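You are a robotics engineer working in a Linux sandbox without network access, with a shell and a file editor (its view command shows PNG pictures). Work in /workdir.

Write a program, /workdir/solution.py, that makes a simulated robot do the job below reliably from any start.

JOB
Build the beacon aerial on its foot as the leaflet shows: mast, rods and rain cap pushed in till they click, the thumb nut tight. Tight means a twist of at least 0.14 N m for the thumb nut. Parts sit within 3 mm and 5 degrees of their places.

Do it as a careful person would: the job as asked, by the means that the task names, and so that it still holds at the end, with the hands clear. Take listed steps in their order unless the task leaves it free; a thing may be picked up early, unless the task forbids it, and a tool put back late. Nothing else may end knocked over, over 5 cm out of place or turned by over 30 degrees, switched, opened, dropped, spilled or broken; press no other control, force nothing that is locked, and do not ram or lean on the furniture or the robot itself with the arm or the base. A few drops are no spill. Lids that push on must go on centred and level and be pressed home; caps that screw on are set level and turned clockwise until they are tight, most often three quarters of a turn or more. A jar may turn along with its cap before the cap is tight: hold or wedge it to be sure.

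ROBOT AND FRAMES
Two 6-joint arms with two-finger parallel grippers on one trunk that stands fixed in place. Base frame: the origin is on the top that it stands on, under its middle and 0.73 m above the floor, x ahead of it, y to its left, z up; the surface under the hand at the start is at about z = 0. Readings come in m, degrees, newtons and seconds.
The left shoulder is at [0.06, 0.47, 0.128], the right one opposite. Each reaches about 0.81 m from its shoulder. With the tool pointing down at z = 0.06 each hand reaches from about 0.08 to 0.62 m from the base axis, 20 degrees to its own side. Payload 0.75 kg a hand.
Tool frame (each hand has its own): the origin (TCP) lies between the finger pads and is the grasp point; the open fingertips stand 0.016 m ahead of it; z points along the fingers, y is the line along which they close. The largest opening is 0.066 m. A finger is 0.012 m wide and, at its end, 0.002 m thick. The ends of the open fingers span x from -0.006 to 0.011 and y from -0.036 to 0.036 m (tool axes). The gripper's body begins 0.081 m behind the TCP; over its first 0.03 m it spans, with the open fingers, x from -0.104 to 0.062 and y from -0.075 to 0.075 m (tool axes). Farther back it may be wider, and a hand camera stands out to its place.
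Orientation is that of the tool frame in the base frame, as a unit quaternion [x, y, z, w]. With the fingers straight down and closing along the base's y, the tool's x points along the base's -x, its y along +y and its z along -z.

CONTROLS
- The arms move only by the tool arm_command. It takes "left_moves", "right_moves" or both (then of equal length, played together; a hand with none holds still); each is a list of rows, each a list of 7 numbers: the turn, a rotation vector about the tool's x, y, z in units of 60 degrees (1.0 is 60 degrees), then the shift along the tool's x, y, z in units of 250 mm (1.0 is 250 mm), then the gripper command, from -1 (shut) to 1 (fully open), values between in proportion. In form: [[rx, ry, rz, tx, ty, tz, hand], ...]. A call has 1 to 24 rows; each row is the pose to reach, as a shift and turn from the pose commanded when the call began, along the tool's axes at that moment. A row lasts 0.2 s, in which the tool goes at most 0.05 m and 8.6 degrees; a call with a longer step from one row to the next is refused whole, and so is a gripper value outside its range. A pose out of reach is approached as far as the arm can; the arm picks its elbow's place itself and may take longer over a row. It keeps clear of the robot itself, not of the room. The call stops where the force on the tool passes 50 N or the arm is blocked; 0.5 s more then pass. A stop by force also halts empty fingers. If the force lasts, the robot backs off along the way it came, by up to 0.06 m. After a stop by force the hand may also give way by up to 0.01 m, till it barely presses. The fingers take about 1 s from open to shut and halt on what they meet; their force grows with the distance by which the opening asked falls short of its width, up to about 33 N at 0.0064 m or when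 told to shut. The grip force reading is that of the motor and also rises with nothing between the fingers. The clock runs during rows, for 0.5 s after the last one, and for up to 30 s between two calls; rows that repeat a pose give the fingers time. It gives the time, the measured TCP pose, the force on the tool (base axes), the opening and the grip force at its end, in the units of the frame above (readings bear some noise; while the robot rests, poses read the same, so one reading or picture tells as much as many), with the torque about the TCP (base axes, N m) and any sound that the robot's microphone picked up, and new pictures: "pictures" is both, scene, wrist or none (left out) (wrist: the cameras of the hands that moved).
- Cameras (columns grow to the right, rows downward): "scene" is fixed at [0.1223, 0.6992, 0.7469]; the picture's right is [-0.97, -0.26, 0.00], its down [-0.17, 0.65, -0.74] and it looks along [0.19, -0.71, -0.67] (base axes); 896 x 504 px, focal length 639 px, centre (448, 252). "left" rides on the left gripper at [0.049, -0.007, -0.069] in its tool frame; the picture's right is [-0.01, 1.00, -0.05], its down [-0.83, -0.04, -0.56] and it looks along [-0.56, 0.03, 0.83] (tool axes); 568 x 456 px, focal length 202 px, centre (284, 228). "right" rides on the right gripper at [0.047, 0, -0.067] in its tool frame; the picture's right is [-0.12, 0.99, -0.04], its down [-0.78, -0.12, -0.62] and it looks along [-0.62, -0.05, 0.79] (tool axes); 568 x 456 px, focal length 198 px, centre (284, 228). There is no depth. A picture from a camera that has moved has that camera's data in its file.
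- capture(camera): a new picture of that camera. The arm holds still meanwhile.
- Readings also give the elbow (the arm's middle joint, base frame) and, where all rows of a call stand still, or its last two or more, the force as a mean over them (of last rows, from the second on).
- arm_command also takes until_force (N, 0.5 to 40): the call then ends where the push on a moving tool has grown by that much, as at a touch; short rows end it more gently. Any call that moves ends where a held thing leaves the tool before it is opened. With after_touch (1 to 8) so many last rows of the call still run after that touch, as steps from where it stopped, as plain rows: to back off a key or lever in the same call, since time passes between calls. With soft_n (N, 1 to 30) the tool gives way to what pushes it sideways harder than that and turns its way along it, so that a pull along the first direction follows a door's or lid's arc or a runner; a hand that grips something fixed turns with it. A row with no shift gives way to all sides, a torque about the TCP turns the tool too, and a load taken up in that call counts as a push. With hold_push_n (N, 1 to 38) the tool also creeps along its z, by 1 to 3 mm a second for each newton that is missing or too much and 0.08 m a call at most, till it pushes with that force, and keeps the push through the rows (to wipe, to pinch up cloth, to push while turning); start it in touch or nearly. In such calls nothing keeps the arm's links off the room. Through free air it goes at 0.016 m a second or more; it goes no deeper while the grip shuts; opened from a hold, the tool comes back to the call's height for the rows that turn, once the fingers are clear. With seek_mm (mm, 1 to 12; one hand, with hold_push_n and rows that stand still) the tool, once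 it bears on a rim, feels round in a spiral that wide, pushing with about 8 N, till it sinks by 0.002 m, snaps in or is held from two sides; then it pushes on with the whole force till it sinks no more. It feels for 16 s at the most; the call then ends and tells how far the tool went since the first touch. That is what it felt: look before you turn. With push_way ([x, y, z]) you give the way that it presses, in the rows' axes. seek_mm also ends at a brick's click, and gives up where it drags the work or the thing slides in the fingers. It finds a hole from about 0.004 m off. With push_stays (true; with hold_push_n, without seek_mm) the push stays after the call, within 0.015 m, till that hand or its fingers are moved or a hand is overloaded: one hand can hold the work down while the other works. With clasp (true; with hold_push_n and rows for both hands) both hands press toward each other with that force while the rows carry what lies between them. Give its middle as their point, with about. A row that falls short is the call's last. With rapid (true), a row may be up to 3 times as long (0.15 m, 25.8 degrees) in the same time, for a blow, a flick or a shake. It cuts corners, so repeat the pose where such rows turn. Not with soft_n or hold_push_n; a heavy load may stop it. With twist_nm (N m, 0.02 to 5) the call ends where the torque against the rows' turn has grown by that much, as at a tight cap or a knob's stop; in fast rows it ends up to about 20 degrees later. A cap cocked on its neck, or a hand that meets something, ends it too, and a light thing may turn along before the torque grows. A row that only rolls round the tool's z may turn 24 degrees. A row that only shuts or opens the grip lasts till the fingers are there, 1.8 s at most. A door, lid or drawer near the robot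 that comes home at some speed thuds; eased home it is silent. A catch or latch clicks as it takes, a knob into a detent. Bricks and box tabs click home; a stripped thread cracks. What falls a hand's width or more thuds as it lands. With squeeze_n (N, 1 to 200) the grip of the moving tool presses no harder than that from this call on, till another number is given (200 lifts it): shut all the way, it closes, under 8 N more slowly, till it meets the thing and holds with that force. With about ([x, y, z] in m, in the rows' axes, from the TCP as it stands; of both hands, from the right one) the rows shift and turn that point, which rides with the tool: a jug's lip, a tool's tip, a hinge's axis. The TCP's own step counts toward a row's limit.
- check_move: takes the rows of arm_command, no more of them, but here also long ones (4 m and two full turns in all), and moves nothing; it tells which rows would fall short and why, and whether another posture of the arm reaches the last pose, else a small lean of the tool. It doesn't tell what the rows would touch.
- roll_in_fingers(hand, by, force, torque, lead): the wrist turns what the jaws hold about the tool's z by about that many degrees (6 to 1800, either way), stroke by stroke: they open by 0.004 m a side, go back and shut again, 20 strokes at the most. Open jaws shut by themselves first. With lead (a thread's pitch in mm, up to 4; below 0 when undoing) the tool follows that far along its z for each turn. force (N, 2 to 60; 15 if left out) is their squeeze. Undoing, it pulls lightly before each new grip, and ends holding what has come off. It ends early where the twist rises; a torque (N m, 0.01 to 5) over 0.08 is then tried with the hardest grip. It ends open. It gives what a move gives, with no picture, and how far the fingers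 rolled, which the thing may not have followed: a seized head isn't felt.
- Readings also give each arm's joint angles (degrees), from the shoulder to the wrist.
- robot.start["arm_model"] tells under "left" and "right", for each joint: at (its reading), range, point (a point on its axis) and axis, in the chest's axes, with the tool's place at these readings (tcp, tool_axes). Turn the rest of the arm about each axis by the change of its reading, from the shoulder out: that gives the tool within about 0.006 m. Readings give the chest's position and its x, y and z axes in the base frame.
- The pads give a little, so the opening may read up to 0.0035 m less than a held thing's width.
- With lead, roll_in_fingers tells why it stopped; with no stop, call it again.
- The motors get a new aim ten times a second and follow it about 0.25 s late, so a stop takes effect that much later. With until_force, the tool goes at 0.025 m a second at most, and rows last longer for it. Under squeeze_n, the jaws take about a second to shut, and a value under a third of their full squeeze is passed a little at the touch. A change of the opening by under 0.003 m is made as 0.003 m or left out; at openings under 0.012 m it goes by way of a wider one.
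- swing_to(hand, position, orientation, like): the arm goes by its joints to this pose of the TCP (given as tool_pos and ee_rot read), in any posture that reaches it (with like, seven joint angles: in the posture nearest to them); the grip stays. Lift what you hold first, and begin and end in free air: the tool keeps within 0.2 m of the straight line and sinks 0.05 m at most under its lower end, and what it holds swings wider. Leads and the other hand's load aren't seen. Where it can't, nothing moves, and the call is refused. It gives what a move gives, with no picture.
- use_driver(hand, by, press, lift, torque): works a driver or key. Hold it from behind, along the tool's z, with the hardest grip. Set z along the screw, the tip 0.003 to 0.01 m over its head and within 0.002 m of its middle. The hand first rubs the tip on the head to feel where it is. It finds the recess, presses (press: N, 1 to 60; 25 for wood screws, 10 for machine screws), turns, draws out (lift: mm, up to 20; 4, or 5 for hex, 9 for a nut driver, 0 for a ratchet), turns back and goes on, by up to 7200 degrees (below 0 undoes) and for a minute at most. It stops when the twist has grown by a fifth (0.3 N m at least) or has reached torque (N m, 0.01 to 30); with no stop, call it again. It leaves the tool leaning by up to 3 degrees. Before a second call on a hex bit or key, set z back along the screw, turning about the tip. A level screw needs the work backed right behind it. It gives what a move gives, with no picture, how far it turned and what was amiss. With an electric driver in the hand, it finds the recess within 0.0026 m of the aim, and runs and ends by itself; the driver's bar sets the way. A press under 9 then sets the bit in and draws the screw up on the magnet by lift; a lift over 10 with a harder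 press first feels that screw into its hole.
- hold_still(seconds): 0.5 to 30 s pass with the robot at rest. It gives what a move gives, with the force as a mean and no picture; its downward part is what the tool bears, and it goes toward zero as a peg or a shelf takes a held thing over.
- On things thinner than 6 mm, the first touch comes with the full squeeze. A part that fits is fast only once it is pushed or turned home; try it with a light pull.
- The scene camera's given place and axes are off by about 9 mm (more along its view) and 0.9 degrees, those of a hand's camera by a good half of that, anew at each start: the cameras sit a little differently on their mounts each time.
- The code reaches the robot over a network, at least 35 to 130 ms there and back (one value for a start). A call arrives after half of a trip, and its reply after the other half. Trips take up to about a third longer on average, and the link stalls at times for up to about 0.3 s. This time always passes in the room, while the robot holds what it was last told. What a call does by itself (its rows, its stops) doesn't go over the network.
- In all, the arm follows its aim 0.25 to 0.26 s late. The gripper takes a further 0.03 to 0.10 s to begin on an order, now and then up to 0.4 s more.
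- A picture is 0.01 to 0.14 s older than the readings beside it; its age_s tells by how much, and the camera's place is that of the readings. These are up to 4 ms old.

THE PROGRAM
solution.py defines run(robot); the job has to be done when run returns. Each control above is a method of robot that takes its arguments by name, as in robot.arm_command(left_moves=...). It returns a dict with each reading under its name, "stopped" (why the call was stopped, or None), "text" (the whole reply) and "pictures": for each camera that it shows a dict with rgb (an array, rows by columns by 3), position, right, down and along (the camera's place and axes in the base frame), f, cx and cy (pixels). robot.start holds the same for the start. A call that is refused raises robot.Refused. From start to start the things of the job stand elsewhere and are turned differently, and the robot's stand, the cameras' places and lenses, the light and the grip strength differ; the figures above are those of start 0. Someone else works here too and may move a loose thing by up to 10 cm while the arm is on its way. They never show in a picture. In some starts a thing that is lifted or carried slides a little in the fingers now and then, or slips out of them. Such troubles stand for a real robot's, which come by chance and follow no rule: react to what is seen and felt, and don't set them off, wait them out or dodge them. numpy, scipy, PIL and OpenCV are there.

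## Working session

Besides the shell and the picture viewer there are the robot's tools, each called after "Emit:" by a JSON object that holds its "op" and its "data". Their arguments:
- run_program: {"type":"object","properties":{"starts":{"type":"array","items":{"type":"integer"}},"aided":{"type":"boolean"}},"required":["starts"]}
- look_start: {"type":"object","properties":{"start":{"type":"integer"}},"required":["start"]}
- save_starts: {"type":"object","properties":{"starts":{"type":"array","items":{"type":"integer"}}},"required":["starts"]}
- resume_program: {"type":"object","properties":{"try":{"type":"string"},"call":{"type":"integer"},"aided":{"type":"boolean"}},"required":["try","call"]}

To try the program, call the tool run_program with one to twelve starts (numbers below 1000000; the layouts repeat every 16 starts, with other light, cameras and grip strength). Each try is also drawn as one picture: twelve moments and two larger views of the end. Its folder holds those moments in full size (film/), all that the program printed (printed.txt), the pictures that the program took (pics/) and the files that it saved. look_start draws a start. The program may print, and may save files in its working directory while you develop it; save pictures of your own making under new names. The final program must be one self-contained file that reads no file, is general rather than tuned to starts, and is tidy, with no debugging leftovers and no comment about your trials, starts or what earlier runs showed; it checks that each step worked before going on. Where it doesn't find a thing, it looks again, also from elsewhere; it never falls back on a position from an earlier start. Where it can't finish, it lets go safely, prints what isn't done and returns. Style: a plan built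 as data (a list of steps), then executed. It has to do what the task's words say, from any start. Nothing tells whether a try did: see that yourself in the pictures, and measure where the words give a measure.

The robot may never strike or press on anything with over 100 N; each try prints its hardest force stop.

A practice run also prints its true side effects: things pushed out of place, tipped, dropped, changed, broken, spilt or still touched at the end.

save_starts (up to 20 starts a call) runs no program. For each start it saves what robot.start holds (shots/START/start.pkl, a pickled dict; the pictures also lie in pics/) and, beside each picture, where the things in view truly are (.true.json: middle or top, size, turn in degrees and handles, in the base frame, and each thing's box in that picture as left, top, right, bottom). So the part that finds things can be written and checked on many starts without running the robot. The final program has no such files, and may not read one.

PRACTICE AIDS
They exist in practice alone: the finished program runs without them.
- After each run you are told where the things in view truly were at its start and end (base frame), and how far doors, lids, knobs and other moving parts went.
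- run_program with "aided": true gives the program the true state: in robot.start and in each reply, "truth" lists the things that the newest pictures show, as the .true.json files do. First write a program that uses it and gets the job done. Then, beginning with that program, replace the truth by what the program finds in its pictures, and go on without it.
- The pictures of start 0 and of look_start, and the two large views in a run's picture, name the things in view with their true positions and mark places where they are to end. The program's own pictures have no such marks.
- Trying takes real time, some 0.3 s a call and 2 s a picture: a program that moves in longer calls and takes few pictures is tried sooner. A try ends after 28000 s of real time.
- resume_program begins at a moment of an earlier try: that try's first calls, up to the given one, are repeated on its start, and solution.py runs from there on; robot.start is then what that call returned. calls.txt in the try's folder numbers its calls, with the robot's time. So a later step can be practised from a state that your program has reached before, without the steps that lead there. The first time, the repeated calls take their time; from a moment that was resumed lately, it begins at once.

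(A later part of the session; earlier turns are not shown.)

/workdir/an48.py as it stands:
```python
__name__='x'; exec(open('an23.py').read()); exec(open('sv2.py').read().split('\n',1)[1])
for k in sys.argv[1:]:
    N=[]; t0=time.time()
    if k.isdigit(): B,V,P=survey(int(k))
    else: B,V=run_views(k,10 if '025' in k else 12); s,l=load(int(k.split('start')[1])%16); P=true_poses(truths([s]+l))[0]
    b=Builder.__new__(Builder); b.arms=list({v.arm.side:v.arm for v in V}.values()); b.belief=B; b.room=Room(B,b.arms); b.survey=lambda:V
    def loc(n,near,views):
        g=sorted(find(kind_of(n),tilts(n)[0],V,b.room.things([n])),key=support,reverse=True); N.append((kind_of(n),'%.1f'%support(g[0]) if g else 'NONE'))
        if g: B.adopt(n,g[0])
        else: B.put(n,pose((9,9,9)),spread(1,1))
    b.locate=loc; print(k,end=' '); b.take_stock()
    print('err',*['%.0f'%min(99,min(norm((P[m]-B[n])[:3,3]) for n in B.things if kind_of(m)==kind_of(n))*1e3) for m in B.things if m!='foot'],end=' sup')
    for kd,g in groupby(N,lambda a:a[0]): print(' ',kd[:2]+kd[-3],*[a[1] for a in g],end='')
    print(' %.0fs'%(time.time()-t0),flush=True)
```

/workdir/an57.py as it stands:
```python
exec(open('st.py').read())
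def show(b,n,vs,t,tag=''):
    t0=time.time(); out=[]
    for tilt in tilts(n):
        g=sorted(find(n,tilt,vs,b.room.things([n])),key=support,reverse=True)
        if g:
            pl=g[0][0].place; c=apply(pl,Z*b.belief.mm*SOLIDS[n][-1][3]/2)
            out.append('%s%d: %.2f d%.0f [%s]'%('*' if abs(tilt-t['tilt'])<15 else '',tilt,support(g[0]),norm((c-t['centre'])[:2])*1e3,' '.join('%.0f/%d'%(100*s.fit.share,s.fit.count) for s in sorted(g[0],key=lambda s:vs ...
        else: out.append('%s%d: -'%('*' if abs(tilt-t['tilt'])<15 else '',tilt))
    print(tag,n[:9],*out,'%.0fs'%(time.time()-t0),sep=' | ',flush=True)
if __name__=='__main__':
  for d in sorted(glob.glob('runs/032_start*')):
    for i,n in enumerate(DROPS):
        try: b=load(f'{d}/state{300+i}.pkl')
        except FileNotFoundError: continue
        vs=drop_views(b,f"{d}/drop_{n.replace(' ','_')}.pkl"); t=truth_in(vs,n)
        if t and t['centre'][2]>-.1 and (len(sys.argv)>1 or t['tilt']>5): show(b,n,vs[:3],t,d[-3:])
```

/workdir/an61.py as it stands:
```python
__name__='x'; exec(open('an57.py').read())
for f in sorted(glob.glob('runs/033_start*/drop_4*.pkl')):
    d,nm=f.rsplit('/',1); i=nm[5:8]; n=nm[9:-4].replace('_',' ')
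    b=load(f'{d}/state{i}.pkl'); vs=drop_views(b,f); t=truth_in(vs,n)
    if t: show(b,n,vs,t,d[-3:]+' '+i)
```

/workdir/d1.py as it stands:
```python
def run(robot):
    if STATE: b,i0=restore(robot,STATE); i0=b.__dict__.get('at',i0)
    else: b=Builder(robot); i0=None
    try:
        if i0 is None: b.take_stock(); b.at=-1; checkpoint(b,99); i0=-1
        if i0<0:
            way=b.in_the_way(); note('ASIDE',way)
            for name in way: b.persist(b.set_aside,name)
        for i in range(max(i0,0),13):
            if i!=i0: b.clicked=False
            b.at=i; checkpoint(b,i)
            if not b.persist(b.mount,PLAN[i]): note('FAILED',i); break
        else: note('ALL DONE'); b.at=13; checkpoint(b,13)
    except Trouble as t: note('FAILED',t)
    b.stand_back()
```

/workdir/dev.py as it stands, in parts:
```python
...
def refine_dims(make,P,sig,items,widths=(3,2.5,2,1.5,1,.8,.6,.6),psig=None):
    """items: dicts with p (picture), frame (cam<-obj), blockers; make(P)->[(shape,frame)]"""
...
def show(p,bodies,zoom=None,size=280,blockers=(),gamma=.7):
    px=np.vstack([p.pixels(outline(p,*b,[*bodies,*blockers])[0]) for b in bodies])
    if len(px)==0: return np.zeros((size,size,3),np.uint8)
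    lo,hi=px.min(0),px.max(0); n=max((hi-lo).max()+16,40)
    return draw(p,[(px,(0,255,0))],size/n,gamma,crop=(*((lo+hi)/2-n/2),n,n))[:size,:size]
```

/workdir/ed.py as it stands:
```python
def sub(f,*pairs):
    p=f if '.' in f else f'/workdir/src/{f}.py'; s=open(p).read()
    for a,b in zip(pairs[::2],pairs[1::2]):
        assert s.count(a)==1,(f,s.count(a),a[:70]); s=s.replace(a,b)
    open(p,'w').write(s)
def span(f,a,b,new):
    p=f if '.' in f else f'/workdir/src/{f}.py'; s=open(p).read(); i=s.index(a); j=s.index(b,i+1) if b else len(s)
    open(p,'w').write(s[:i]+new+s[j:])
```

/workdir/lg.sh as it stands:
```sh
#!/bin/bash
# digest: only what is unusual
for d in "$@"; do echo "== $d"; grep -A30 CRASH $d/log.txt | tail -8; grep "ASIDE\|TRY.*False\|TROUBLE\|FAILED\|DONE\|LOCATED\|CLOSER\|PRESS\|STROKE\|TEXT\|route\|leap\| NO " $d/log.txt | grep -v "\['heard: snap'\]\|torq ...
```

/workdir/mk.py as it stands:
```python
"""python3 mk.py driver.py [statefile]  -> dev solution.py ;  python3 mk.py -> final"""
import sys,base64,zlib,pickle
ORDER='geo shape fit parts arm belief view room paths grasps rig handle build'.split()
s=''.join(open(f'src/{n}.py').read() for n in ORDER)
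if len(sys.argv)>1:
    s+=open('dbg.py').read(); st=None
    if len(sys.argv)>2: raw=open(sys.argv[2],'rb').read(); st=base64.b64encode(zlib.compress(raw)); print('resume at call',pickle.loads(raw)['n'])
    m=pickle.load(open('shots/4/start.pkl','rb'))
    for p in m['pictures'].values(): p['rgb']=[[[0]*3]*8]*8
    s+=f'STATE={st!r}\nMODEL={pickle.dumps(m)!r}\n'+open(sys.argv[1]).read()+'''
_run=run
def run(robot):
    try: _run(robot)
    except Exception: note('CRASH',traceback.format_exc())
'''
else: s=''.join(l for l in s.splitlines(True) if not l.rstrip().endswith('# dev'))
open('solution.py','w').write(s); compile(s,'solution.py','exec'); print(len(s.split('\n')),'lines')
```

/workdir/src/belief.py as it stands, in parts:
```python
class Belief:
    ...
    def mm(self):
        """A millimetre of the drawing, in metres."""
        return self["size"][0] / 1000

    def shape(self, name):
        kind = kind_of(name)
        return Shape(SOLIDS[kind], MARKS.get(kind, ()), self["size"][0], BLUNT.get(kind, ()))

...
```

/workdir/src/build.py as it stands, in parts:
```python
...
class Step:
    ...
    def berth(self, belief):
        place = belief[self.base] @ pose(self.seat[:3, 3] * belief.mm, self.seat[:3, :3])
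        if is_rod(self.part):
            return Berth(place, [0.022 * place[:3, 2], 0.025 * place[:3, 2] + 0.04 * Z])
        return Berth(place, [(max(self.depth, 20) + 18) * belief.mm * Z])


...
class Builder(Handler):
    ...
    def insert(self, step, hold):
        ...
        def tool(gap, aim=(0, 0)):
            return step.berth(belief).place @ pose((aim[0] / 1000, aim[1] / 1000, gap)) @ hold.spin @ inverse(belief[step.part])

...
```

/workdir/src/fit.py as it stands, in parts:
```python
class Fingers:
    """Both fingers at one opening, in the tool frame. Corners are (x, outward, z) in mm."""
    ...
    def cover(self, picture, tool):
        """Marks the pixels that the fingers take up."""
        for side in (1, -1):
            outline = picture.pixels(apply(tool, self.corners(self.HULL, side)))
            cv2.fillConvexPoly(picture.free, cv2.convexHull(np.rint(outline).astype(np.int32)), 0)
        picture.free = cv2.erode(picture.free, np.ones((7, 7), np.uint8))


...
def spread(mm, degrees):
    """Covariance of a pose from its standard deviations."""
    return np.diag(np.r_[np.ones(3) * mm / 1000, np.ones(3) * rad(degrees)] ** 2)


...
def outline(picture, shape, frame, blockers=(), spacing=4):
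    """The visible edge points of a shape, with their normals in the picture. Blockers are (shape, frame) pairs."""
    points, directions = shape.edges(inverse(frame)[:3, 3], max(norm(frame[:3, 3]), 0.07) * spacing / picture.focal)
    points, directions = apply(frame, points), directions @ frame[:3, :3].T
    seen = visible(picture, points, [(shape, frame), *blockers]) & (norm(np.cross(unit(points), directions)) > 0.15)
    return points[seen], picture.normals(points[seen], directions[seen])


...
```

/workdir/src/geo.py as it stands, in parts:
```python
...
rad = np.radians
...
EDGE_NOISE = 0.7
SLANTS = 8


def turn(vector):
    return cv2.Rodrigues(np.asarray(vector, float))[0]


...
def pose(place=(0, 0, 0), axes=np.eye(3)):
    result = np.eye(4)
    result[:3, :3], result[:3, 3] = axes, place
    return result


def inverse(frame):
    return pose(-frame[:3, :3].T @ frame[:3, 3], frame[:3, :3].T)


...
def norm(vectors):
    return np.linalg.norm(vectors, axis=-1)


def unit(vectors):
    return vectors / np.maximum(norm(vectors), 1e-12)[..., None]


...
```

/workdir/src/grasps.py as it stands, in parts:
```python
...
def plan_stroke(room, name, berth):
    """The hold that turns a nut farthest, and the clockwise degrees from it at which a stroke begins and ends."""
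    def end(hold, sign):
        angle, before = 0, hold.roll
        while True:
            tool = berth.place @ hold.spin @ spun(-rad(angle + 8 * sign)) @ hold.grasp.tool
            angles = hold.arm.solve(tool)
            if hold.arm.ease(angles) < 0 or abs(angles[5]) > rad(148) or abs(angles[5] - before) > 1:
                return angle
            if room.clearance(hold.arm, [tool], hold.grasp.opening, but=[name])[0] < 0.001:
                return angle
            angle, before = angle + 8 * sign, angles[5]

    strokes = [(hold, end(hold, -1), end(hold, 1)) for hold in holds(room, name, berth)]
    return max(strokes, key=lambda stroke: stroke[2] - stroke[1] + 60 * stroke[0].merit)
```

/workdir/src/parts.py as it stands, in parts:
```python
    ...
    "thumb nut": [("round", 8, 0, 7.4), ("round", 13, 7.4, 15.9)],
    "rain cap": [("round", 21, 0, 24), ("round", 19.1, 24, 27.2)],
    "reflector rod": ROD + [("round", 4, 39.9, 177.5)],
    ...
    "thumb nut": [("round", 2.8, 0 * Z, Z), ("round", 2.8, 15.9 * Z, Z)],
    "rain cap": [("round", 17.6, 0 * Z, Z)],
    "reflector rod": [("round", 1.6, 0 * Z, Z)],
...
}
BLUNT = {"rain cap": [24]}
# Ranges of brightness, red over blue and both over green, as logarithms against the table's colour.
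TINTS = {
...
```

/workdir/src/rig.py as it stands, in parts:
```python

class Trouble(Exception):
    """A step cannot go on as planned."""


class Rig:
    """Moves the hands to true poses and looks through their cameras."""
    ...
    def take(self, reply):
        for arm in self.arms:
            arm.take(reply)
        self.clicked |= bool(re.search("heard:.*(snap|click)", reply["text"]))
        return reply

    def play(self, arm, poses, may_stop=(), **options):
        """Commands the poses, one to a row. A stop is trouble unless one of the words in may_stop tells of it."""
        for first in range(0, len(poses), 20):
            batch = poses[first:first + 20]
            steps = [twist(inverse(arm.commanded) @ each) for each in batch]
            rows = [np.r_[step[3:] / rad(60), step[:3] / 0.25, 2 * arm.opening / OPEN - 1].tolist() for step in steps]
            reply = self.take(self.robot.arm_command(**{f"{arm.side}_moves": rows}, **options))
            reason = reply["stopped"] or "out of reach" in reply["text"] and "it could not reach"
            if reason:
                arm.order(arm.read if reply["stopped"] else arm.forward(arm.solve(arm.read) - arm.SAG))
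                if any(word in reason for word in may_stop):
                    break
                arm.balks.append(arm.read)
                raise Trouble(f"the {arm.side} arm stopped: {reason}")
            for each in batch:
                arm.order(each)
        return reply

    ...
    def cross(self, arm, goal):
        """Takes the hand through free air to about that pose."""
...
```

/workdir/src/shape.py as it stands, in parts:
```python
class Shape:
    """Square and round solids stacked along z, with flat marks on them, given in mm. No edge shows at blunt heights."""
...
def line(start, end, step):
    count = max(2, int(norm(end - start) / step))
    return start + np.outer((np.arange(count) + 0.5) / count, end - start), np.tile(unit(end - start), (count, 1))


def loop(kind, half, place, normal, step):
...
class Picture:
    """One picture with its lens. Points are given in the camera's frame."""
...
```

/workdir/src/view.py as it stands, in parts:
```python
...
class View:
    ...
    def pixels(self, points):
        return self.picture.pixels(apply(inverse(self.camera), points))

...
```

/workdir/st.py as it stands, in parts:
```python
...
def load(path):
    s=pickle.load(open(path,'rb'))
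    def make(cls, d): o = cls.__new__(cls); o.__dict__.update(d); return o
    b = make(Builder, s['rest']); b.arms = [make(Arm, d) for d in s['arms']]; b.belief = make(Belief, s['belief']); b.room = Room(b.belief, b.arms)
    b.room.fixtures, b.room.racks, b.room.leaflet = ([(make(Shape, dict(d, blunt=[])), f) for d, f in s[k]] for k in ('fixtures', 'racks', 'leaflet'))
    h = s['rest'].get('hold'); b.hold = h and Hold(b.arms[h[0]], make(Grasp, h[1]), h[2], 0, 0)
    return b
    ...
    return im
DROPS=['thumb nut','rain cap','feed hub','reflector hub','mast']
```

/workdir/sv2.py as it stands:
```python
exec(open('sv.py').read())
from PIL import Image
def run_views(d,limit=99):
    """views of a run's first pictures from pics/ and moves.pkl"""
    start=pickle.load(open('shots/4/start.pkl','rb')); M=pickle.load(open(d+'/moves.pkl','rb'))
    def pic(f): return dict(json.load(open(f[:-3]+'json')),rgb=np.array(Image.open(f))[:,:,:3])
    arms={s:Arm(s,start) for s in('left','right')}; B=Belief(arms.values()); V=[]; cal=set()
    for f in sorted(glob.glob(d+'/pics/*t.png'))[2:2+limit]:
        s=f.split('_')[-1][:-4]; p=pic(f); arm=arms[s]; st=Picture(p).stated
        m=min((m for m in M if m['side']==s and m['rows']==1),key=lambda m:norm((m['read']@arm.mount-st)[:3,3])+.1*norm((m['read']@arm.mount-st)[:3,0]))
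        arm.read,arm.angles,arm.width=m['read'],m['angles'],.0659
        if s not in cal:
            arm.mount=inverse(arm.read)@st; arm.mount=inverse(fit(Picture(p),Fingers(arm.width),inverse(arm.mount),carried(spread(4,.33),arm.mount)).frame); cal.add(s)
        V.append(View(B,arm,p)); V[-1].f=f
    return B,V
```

View /workdir/v/a.png

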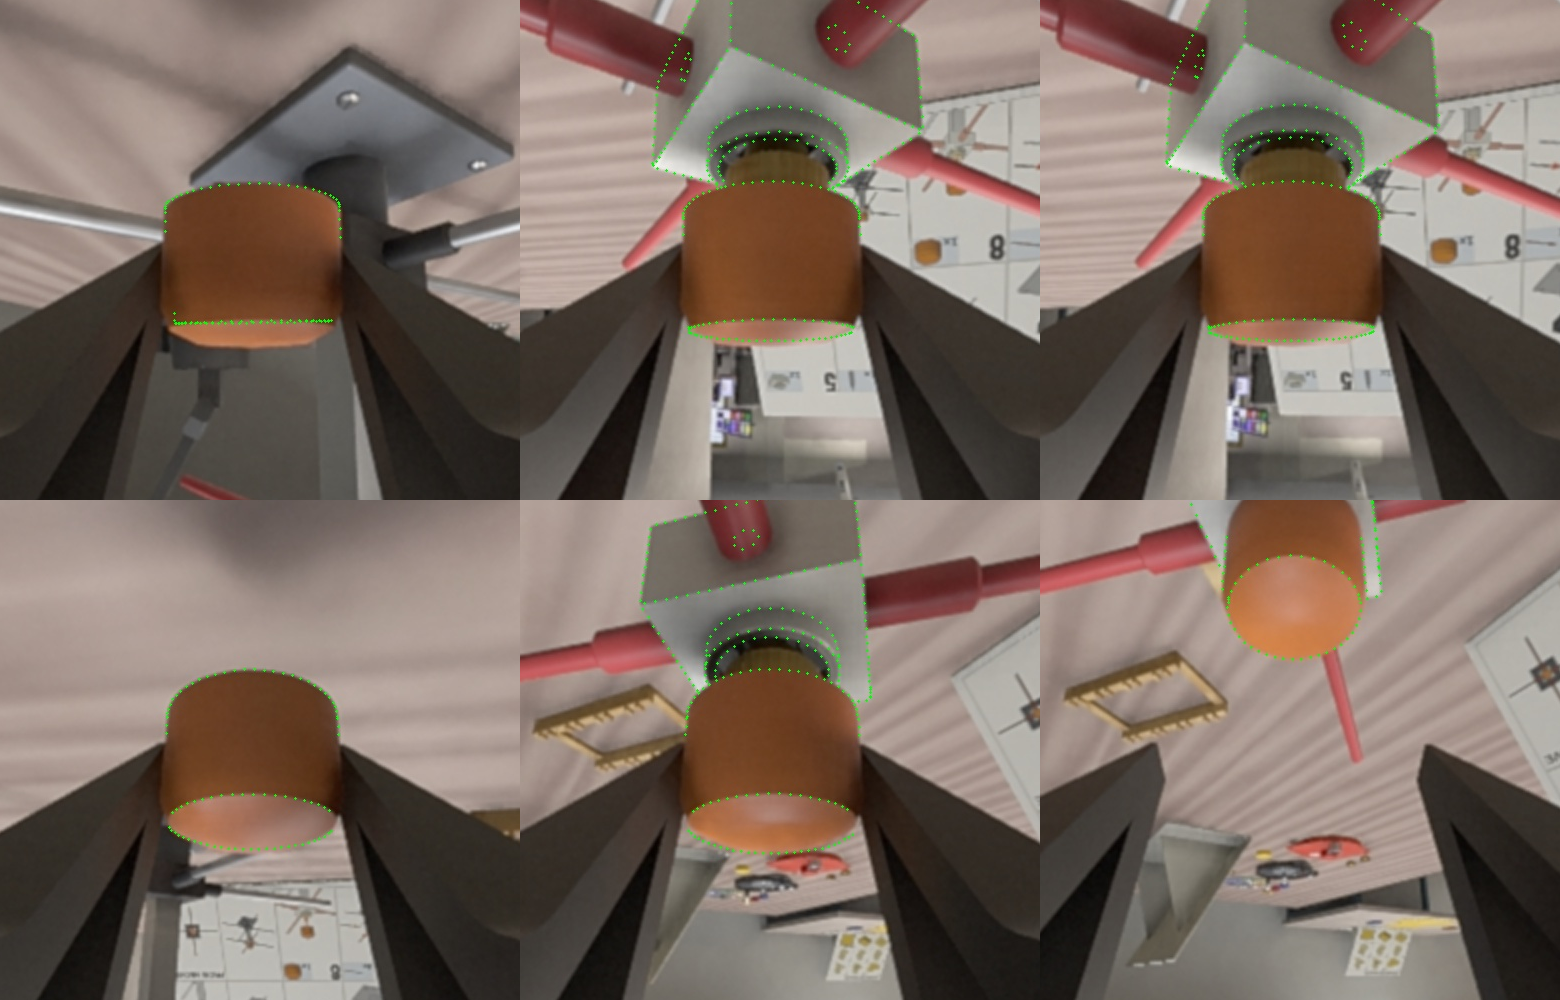

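```bash
cd /workdir && sed -n '1,/^class Picture/p' src/shape.py; grep -n "def refine_dims" -A28 dev.py | cut -c1-200
```

```text
class Shape:
    """Square and round solids stacked along z, with flat marks on them, given in mm. No edge shows at blunt heights."""

    def __init__(self, solids, marks=(), scale=1.0, blunt=()):
        self.scale, k = scale, scale / 1000
        self.blunt = [height * k for height in blunt]
        self.solids = [(kind, half * k, low * k, high * k) for kind, half, low, high in solids]
        self.marks = [(kind, half * k, np.multiply(place, k), np.array(normal, float))
                      for kind, half, place, normal in marks]

    def edges(self, eye, step):
        """Points on the outlines as seen from eye, with their directions. Loops too small for the step are left out."""
        rims = [(kind, half, Z * z, Z) for kind, half, *ends in self.solids for z in ends if z not in self.blunt]
        pieces = [loop(*each, step) for each in self.marks + rims if each[1] > 0.75 * step]
        for kind, half, low, high in self.solids:
            if kind == "square":
                angles, radius = rad([45, 135, 225, 315]), half * np.sqrt(2)
            else:
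                spread = np.arccos(half / max(norm(eye[:2]), half))
                angles, radius = np.arctan2(eye[1], eye[0]) + np.array([-spread, spread]), half
            for angle in angles:
                corner = radius * np.array([np.cos(angle), np.sin(angle), 0])
                pieces.append(line(corner + Z * low, corner + Z * high, step * max(1, (high - low) / (10 * half))))
        return [np.vstack(column) for column in zip(*pieces)]

    def hides(self, eye, points):
        """Which points lie behind or inside the solids."""
        rays = points - eye
        rays = np.where(np.abs(rays) < 1e-9, 1e-9, rays)
        hidden = np.zeros(len(points), bool)
        for kind, half, low, high in self.solids:
            half, low, high = half - 1e-4, low + 1e-4, high - 1e-4
            a, b = ([-half, -half, low] - eye) / rays, ([half, half, high] - eye) / rays
            enter, leave = np.minimum(a, b).max(1), np.maximum(a, b).min(1)
            if kind == "round":
                square = (rays[:, :2] ** 2).sum(1)
                middle = -(rays[:, :2] @ eye[:2]) / square
                spread = np.sqrt(np.maximum(middle ** 2 - (eye[:2] @ eye[:2] - half ** 2) / square, 0))
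                enter, leave = np.maximum(enter, middle - spread), np.minimum(leave, middle + spread)
            hidden |= (enter < leave) & (enter < 1) & (leave > 0)
        return hidden

    def distance(self, points):
        """How far the points lie outside the solids."""
        flat = {"square": np.abs(points[:, :2]).max(1), "round": norm(points[:, :2])}
        return np.min([np.maximum(flat[kind] - half, np.maximum(low - points[:, 2], points[:, 2] - high))
                       for kind, half, low, high in self.solids], 0)


def line(start, end, step):
    count = max(2, int(norm(end - start) / step))
    return start + np.outer((np.arange(count) + 0.5) / count, end - start), np.tile(unit(end - start), (count, 1))


def loop(kind, half, place, normal, step):
    u = X if abs(normal[0]) < 0.5 else Y
    v = np.cross(normal, u)
    if kind == "square":
        corners = [place + half * (a * u + b * v) for a, b in ((1, 1), (-1, 1), (-1, -1), (1, -1))]
        sides = [line(corners[i - 1], corners[i], step) for i in range(4)]
        return [np.vstack(column) for column in zip(*sides)]
    angles = np.linspace(0, 2 * np.pi, int(2 * np.pi * half / step), endpoint=False)
    cos, sin = np.cos(angles)[:, None], np.sin(angles)[:, None]
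    return place + half * (cos * u + sin * v), cos * v - sin * u


def slant_of(normals):
    return np.rint(np.arctan2(normals[..., 1], normals[..., 0]) * SLANTS / np.pi).astype(int) % SLANTS


def edge_gaps(rgb, shown):
    """For each slant, how far each pixel is from an edge of about that slant, in quarters of a pixel."""
    slopes = [cv2.Sobel(24 * np.sqrt(rgb + 40), -1, *order, scale=1 / 8) for order in ((1, 0), (0, 1))]
    xx, xy, yy = (np.einsum("ijk,ijk->ij", slopes[i], slopes[j]) / 3 for i, j in ((0, 0), (0, 1), (1, 1)))
    strength, angle = np.sqrt(xx + yy), np.arctan2(2 * xy, xx - yy) / 2
    edges = cv2.Canny(*(np.int16(100 * strength * part(angle)) for part in (np.cos, np.sin)), 250, 400, L2gradient=True)
    edges = (edges > 0) & shown & (strength > 0.35 * cv2.dilate(strength, np.ones((5, 5))))
    others = (~edges | (np.abs(np.sin(angle - slant)) > 0.36) for slant in np.float32(np.arange(SLANTS) * np.pi / SLANTS))
    return np.array([cv2.convertScaleAbs(cv2.distanceTransform(np.uint8(each), cv2.DIST_L2, 3), alpha=4) for each in others])


def nearness(gaps, width):
    """1 on an edge, a half at width pixels from it."""
    return 1 / (1 + (gaps / np.float32(4 * width)) ** 2)


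class Picture:
21:def refine_dims(make,P,sig,items,widths=(3,2.5,2,1.5,1,.8,.6,.6),psig=None):
22-    """items: dicts with p (picture), frame (cam<-obj), blockers; make(P)->[(shape,frame)]"""
23-    P=np.array(P,float);P0=P.copy()
24-    for width in widths:
25-        H=np.diag(1/np.array(sig,float)**2); g=H@(P0-P); back=[]; sh=[]
26-        for it in items:
27-            p,fr=it['p'],it['frame']
28-            def pts(P):
29-                o=[]
30-                for (s,at),(_,at0) in zip(make(P),B0):
31-                    a,d=s.edges(inverse(fr@at)[:3,3],max(norm((fr@at0)[:3,3]),.07)*2.03/p.focal); o.append((apply(fr@at,a),d@(fr@at)[:3,:3].T))
32-                return [np.vstack(c) for c in zip(*o)]
33-            B0=make(P); a,d=pts(P); v=visible(p,a,[(s,fr@at) for s,at in B0]+list(it.get('blockers',())))&(norm(np.cross(unit(a),d))>.15)
34-            if v.sum()<10: continue
35-            px=p.pixels(a[v]); nr=p.normals(a[v],d[v]); Jp=np.einsum('ni,nij->nj',nr,pixel_rates(p,a[v],fr))
36-            Jd=np.zeros((v.sum(),len(P)))
37-            for k in range(len(P)):
38-                b=pts(P+np.eye(len(P))[k]*1e-5)[0]
39-                if len(b)==len(a): Jd[:,k]=((p.pixels(b[v])-px)*nr).sum(1)/1e-5
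40-            off,st=p.crossings(px,nr,7); w=np.where(st>1.5,st/(st+6),0)/(1+(off/width)**2)**2; k=w.argmax(1); i=np.arange(len(k)); o,w=off[i,k],w[i,k]/.5
41-            A=np.linalg.inv((Jp.T*w)@Jp+np.linalg.inv(psig if psig is not None else spread(5,3))); B=(Jp.T*w)@Jd; e=(Jp.T*w)@o
42-            H+=(Jd.T*w)@Jd-B.T@A@B; g+=(Jd.T*w)@o-B.T@A@e; back.append((it,A,B,e)); sh.append(((abs(o)<.8)&(st[i,k]>2.5)).mean())
43-        d=np.linalg.solve(H,g); P+=d
44-        for it,A,B,e in back: it['frame']=it['frame']@nudge(A@(e-B@d))
45-    print(P,'share %.2f'%np.mean(sh),'\n  sd',np.sqrt(np.diag(np.linalg.inv(H))))
46-    return P
47-def show(p,bodies,zoom=None,size=280,blockers=(),gamma=.7):
48-    px=np.vstack([p.pixels(outline(p,*b,[*bodies,*blockers])[0]) for b in bodies])
49-    if len(px)==0: return np.zeros((size,size,3),np.uint8)
```

```bash
cd /workdir && python3 - <<'E'
from ed import *
span('shape','class Shape:','def line(','''class Shape:
    """Square, round and domed solids stacked along z, with flat marks on them, given in mm."""

    def __init__(self, solids, marks=(), scale=1.0):
        self.scale, k = scale, scale / 1000
        self.solids = [(kind, half * k, low * k, high * k) for kind, half, low, high in solids]
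        self.marks = [(kind, half * k, np.multiply(place, k), np.array(normal, float))
                      for kind, half, place, normal in marks]

    def edges(self, eye, step):
        """Points on the outlines as seen from eye, with their directions. Loops too small for the step are left out."""
        rims = [(kind, half, Z * z, Z) for kind, half, *ends in self.solids for z in ends if kind != "dome"]
        pieces = [loop(*each, step) for each in self.marks + rims if each[1] > 0.75 * step]
        for kind, half, low, high in self.solids:
            if kind == "dome":
                pieces.append(skyline(half, low, high, eye, step))
                continue
            if kind == "square":
                angles, radius = rad([45, 135, 225, 315]), half * np.sqrt(2)
            else:
                aside = np.arccos(half / max(norm(eye[:2]), half))
                angles, radius = np.arctan2(eye[1], eye[0]) + np.array([-aside, aside]), half
            for angle in angles:
                corner = radius * np.array([np.cos(angle), np.sin(angle), 0])
                pieces.append(line(corner + Z * low, corner + Z * high, step * max(1, (high - low) / (10 * half))))
        return [np.vstack(column) for column in zip(*pieces)]

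    def hides(self, eye, points):
        """Which points lie behind or inside the solids."""
        rays = points - eye
        rays = np.where(np.abs(rays) < 1e-9, 1e-9, rays)
        hidden = np.zeros(len(points), bool)
        for kind, half, low, high in self.solids:
            half, low, high = half - 1e-4, low + 1e-4, high - 1e-4
            a, b = ([-half, -half, low] - eye) / rays, ([half, half, high] - eye) / rays
            enter, leave = np.minimum(a, b).max(1), np.maximum(a, b).min(1)
            if kind != "square":
                stretch = np.array([1, 1, half / (high - low) * (kind == "dome")])
                start, square = (eye - low * Z) * stretch, rays ** 2 @ stretch ** 2
                middle = -(rays @ (start * stretch)) / square
                within = np.sqrt(np.maximum(middle ** 2 - (start @ start - half ** 2) / square, 0))
                enter, leave = np.maximum(enter, middle - within), np.minimum(leave, middle + within)
            hidden |= (enter < leave) & (enter < 1) & (leave > 0)
        return hidden

    def distance(self, points):
        """How far the points lie outside the solids."""
        square, radial = np.abs(points[:, :2]).max(1), norm(points[:, :2])
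        return np.min([np.maximum((square if kind == "square" else radial) - half,
                                  np.maximum(low - points[:, 2], points[:, 2] - high))
                       for kind, half, low, high in self.solids], 0)


''')
sub('shape','''    u = X if abs(normal[0]) < 0.5 else Y
    v = np.cross(normal, u)
''','''    v = unit(np.cross(normal, X if abs(normal[0]) < 0.5 else Y))
    u = np.cross(v, normal)
''','''def slant_of(''','''def skyline(half, low, high, eye, step):
    """The outline of a dome: that of a ball, squashed."""
    stretch = np.array([1, 1, half / (high - low)])
    eye = (eye - low * Z) * stretch
    near = half ** 2 / (eye @ eye)
    points, directions = loop("round", half * np.sqrt(abs(1 - near)), near * eye, unit(eye), step)
    above = points[:, 2] > 0
    return points[above] / stretch + low * Z, unit(directions[above] / stretch)


def slant_of(''')
sub('parts','''("round", 19.1, 24, 27.2)''','''("dome", 21, 24, 31)''','''BLUNT = {"rain cap": [24]}
''','')
sub('belief',''', BLUNT.get(kind, ()))''',')')
E
cat > an66.py <<'E'
exec(open('st.py').read())
src=open('dev.py').read(); exec(src[src.index('def refine_dims'):])
np.set_printoptions(precision=2)
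items=[]
for d in sorted(glob.glob('runs/03[45]_start*')):
    ns=[int(l[1:].split()[0]) for l in open(d+'/log.txt') if 'track rain cap ok' in l]
    for n in ns[:7]+ns[-2:]:
        r=pickle.load(open(d+'/v%04d.pkl'%n,'rb')); p=Picture(r['data']); Fingers(r['width']).cover(p,inverse(r['mount'])); f=r['fits']['rain cap']
        fr=f['frame'].copy(); fr[:3,3]/=f['size']; items.append(dict(p=p,frame=fr,old=fr.copy(),held=r['holds']=='rain cap',share=f['share'],tag=d[-2:]+' %d'%n,cam=r['camera']))
items=items[::2]; print(len(items))
mk=lambda P:[(Shape([('round',21,0,P[0]),('dome',P[1],P[2],P[3])]),np.eye(4))]
P=refine_dims(mk,[24.5,20.8,24,31],[2,1,2,1],items,widths=(3,3,2,2,1.5,1,1,.8,.6,.6,.6),psig=spread(2,1))
ims=[show(it['p'],[(mk(P)[0][0],it['frame'])],size=260) for it in items[:18]]
cv2.imwrite('v/a.png',np.vstack([np.hstack(ims[i:i+6]) for i in (0,6,12)]))
print('tilts',[round(np.degrees(np.arccos((it['cam']@it['frame'])[2,2])),1) for it in items if not it['held']])
E
rm -f v/a.png; python3 an66.py
```

```text
49
[23.26 19.98 25.22 31.96] share 0.79 
  sd [0.05 0.04 0.08 0.06]Traceback (most recent call last):
  File "/workdir/an66.py", line 13, in <module>
    ims=[show(it['p'],[(mk(P)[0][0],it['frame'])],size=260) for it in items[:18]]
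         ~~~~^^^^^^^^^^^^^^^^^^^^^^^^^^^^^^^^^^^^^^^^^^^^^^
  File "<string>", line 31, in show
NameError: name 'draw' is not defined
```

View /workdir/v/a.png

```text
The path /workdir/v/a.png does not exist. Please provide a valid path.
```

```bash
cd /workdir && python3 - <<'E'
s=open('an66.py').read()
i=s.index('P=refine'); s=s[:i]+'''
def pic(it,sh,size=390):
    p=it['p']; px=p.pixels(outline(p,sh,it['frame'])[0]); c=np.rint((px.max(0)+px.min(0))/2); r=int(np.ptp(px,axis=0).max()*.6); k=size/(2*r+1)
    im=cv2.resize(cv2.getRectSubPix((255*(p.rgb[:,:,::-1]/255)**.8).astype(np.uint8),(2*r+1,2*r+1),tuple(map(float,c))),(size,size),interpolation=cv2.INTER_CUBIC)
    for q in px: cv2.circle(im,tuple(np.rint((q-c+r+.5)*k).astype(int).tolist()),1,(0,255,0),-1)
    return im
for P0,sig in (([24,20,24,31],[1e-3]*4),([24,21,24,31],[1e-3]*4),([24,20,24,31],[1,1,1,1e-3])):
    for it in items: it['frame']=it['old'].copy()
    P=refine_dims(mk,P0,sig,items,widths=(3,2,1.5,1,1,.8,.6,.6),psig=spread(2,1))
    print('tilts',np.median([np.degrees(np.arccos((it['cam']@it['frame'])[2,2])) for it in items if not it['held']]))
sel=[it for it in items if it['held']][::3][:8]+[it for it in items if not it['held']][::5][:4]
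ims=[pic(it,mk(P)[0][0]) for it in sel]; ims+=[ims[0]*0]*(12-len(ims))
cv2.imwrite('v/a.png',np.vstack([np.hstack(ims[i:i+4]) for i in (0,4,8)]))
'''
open('an66.py','w').write(s)
E
rm -f v/a.png; python3 an66.py
```

```text
49
[24. 20. 24. 31.] share 0.74 
  sd [0. 0. 0. 0.]
tilts 1.9728236269034627
[24. 21. 24. 31.] share 0.73 
  sd [0. 0. 0. 0.]
tilts 1.4650910081698632
[23.2  19.72 25.52 31.  ] share 0.77 
  sd [0.05 0.04 0.08 0.  ]
tilts 0.936377199334314
```

View /workdir/v/a.png

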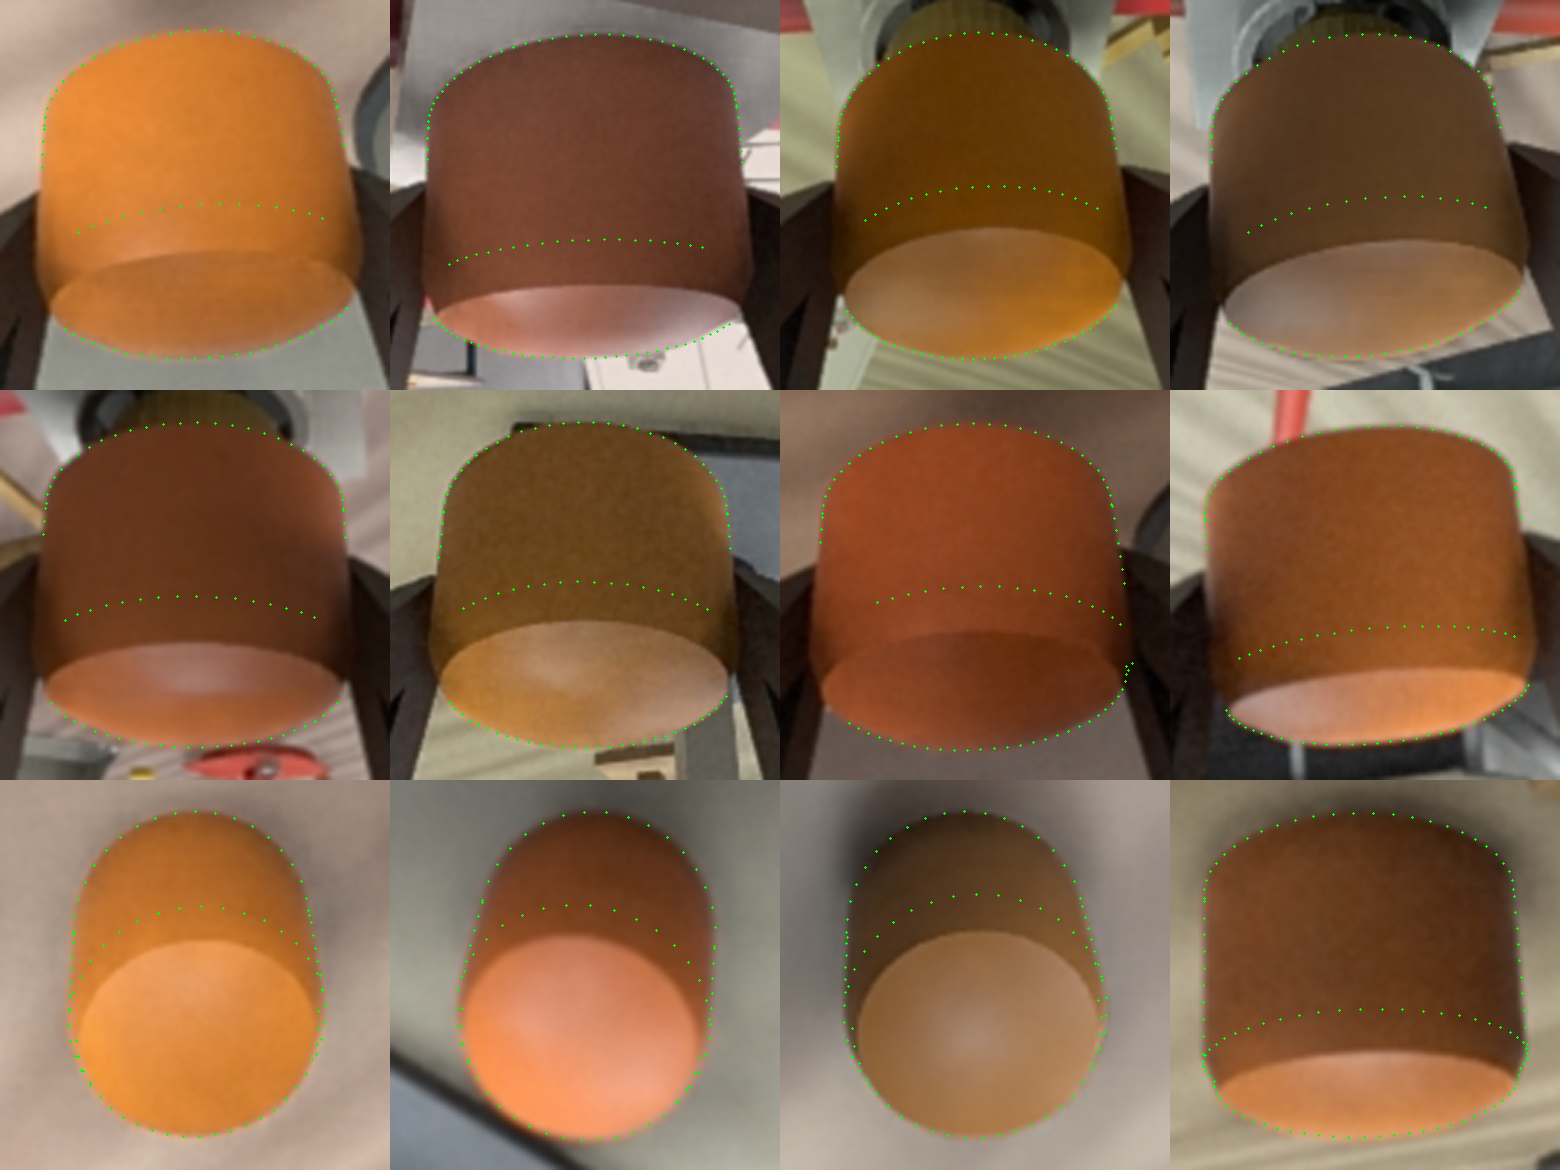

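```bash
cd /workdir && python3 - <<'E'
from ed import *
sub('shape','''        rims = [(kind, half, Z * z, Z) for kind, half, *ends in self.solids for z in ends if kind != "dome"]
''','''        smooth = [z for kind, _, *ends in self.solids for z in ends if kind == "dome"]
        rims = [(kind, half, Z * z, Z) for kind, half, *ends in self.solids for z in ends if z not in smooth]
''')
s=open('an66.py').read()
i=s.index('for P0,sig'); j=s.index('sel=['); s=s[:i]+'''
A=lambda P:[(Shape([('round',21,0,P[0]),('dome',P[4],P[0],P[1])],[('round',P[2],P[3]*Z,Z)]),np.eye(4))]
B=lambda P:[(Shape([('round',21,0,P[0]),('round',P[2],P[0],P[3]),('dome',P[4],P[0],P[1])]),np.eye(4))]
for mk,P0,sig in ((A,[24,31,19.1,27.2,21],[1,1,1,1,1e-3]),(A,[24,31,19.1,27.2,20],[1,1,1,1,1]),(B,[24,25,19.1,27.2,10],[1e-3]*5),(B,[24,31,19.1,27.2,19],[1e-3,1,1,1,1])):
    for it in items: it['frame']=it['old'].copy()
    P=refine_dims(mk,P0,sig,items,widths=(3,2,1.5,1,1,.8,.6,.6),psig=spread(2,1))
    print('tilts',np.median([np.degrees(np.arccos((it['cam']@it['frame'])[2,2])) for it in items if not it['held']]))
'''+s[j:]
open('an66.py','w').write(s)
E
rm -f v/a.png; python3 an66.py
```

```text
49
[23.59 31.98 19.1  27.22 21.  ] share 0.94 
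  sd [0.06 0.05 0.02 0.03 0.  ]
tilts 0.2321310677797439
[25.18 31.71 19.1  27.2  19.92] share 0.97 
  sd [0.08 0.05 0.02 0.03 0.04]
tilts 0.23726587309801667
[24.  25.  19.1 27.2 10. ] share 0.89 
  sd [0. 0. 0. 0. 0.]
tilts 0.24088186760747796
[24.   31.98 19.07 27.18 20.4 ] share 0.96 
  sd [0.   0.05 0.02 0.03 0.03]
tilts 0.30030558378746497
```

```bash
cd /workdir && python3 - <<'E'
from ed import *
sub('parts','''[("round", 21, 0, 24), ("dome", 21, 24, 31)]''','''[("round", 21, 0, 25.2), ("dome", 19.9, 25.2, 31.7)]''',
'''"rain cap": [("round", 17.6, 0 * Z, Z)],''','''"rain cap": [("round", 17.6, 0 * Z, Z), ("round", 19.1, 27.2 * Z, Z)],''')
sub('build','''step.berth(belief).place @ pose((aim[0] / 1000, aim[1] / 1000, gap)) @ hold.spin @ inverse''','''step.berth(belief).place @ hold.spin @ pose((aim[0] / 1000, aim[1] / 1000, gap)) @ inverse''')
E
sed -i "s/drop_4\*.pkl/drop_4*'+''.join(sys.argv[1:])+'.pkl/" an61.py; python3 an61.py cap; python3 an48.py 1 12 | cut -c1-200
```

```text
100 406 | rain cap | 0: - | *90: 0.91 d1 [83/130 91/80 90/84] | 180: - | 2s
100 407 | rain cap | 0: 0.11 d1 [72/80 74/81 70/75] | 90: - | *180: 1.22 d1 [99/132 97/105 100/108] | 2s
100 408 | rain cap | 0: - | *90: 0.94 d2 [91/138 91/141 87/136] | 180: - | 2s
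102 405 | rain cap | 0: - | *90: 1.07 d2 [95/91 92/90 95/86] | 180: - | 2s
102 406 | rain cap | *0: 0.94 d2 [83/75 89/102 86/96] | 90: - | 180: - | 2s
103 405 | rain cap | 0: - | *90: 0.98 d4 [86/101 95/112 91/107] | 180: - | 2s
103 406 | rain cap | 0: - | 90: - | *180: 0.77 d3 [84/107 85/137 82/136] | 2s
112 405 | rain cap | 0: - | *90: 1.00 d1 [91/152 90/84 93/91] | 180: - | 2s
112 406 | rain cap | 0: - | 90: - | *180: 1.11 d2 [90/104 97/112 99/132] | 2s
112 407 | rain cap | *0: 0.94 d3 [85/84 87/84 88/101] | 90: -0.02 d90 [39/31 60/32 74/96] | 180: - | 2s
1 err 8 11 11 11 11 8 8 8 8 10 9 10 10 sup  foo 2.1  maa 0.7  rer 0.8 0.9 0.5 0.4  dir 0.9 0.7 0.3 0.2  reh 1.5  feh 0.8  thn 0.6  rac 2.4 37s
12 err 7 2 4 3 4 6 7 7 7 5 3 5 7 sup  foo 3.5  maa 1.3  rer 1.1 1.0 0.8 0.3  dir 1.4 1.2 1.0 0.9  reh 2.8  feh 2.1  thn 2.6  rac 2.2 36s
```

```bash
cd /workdir && python3 - <<'E'
from ed import *
sub('grasps','''    return max(strokes, key=lambda stroke: stroke[2] - stroke[1] + 60 * stroke[0].merit)
''','''    if not strokes:
        raise Trouble(f"no hand gets at the {name}")
    return max(strokes, key=lambda stroke: stroke[2] - stroke[1] + 60 * stroke[0].merit)
''')
sub('rig','''

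class Trouble(Exception):
    """A step cannot go on as planned."""
''','','''            reply = self.take(self.robot.arm_command(**{f"{arm.side}_moves": rows}, **options))
''','''            try:
                reply = self.take(self.robot.arm_command(**{f"{arm.side}_moves": rows}, **options))
            except self.robot.Refused as refusal:
                raise Trouble(f"a move of the {arm.side} arm was refused: {refusal}") from refusal
''')
sub('geo','''SLANTS = 8
''','''SLANTS = 8


class Trouble(Exception):
    """A step cannot go on as planned."""
''')
E
sed -i 's/|route\\|leap/|route\\|strain\\|leap/' lg.sh; python3 mk.py d1.py
```

```text
1956 lines
```

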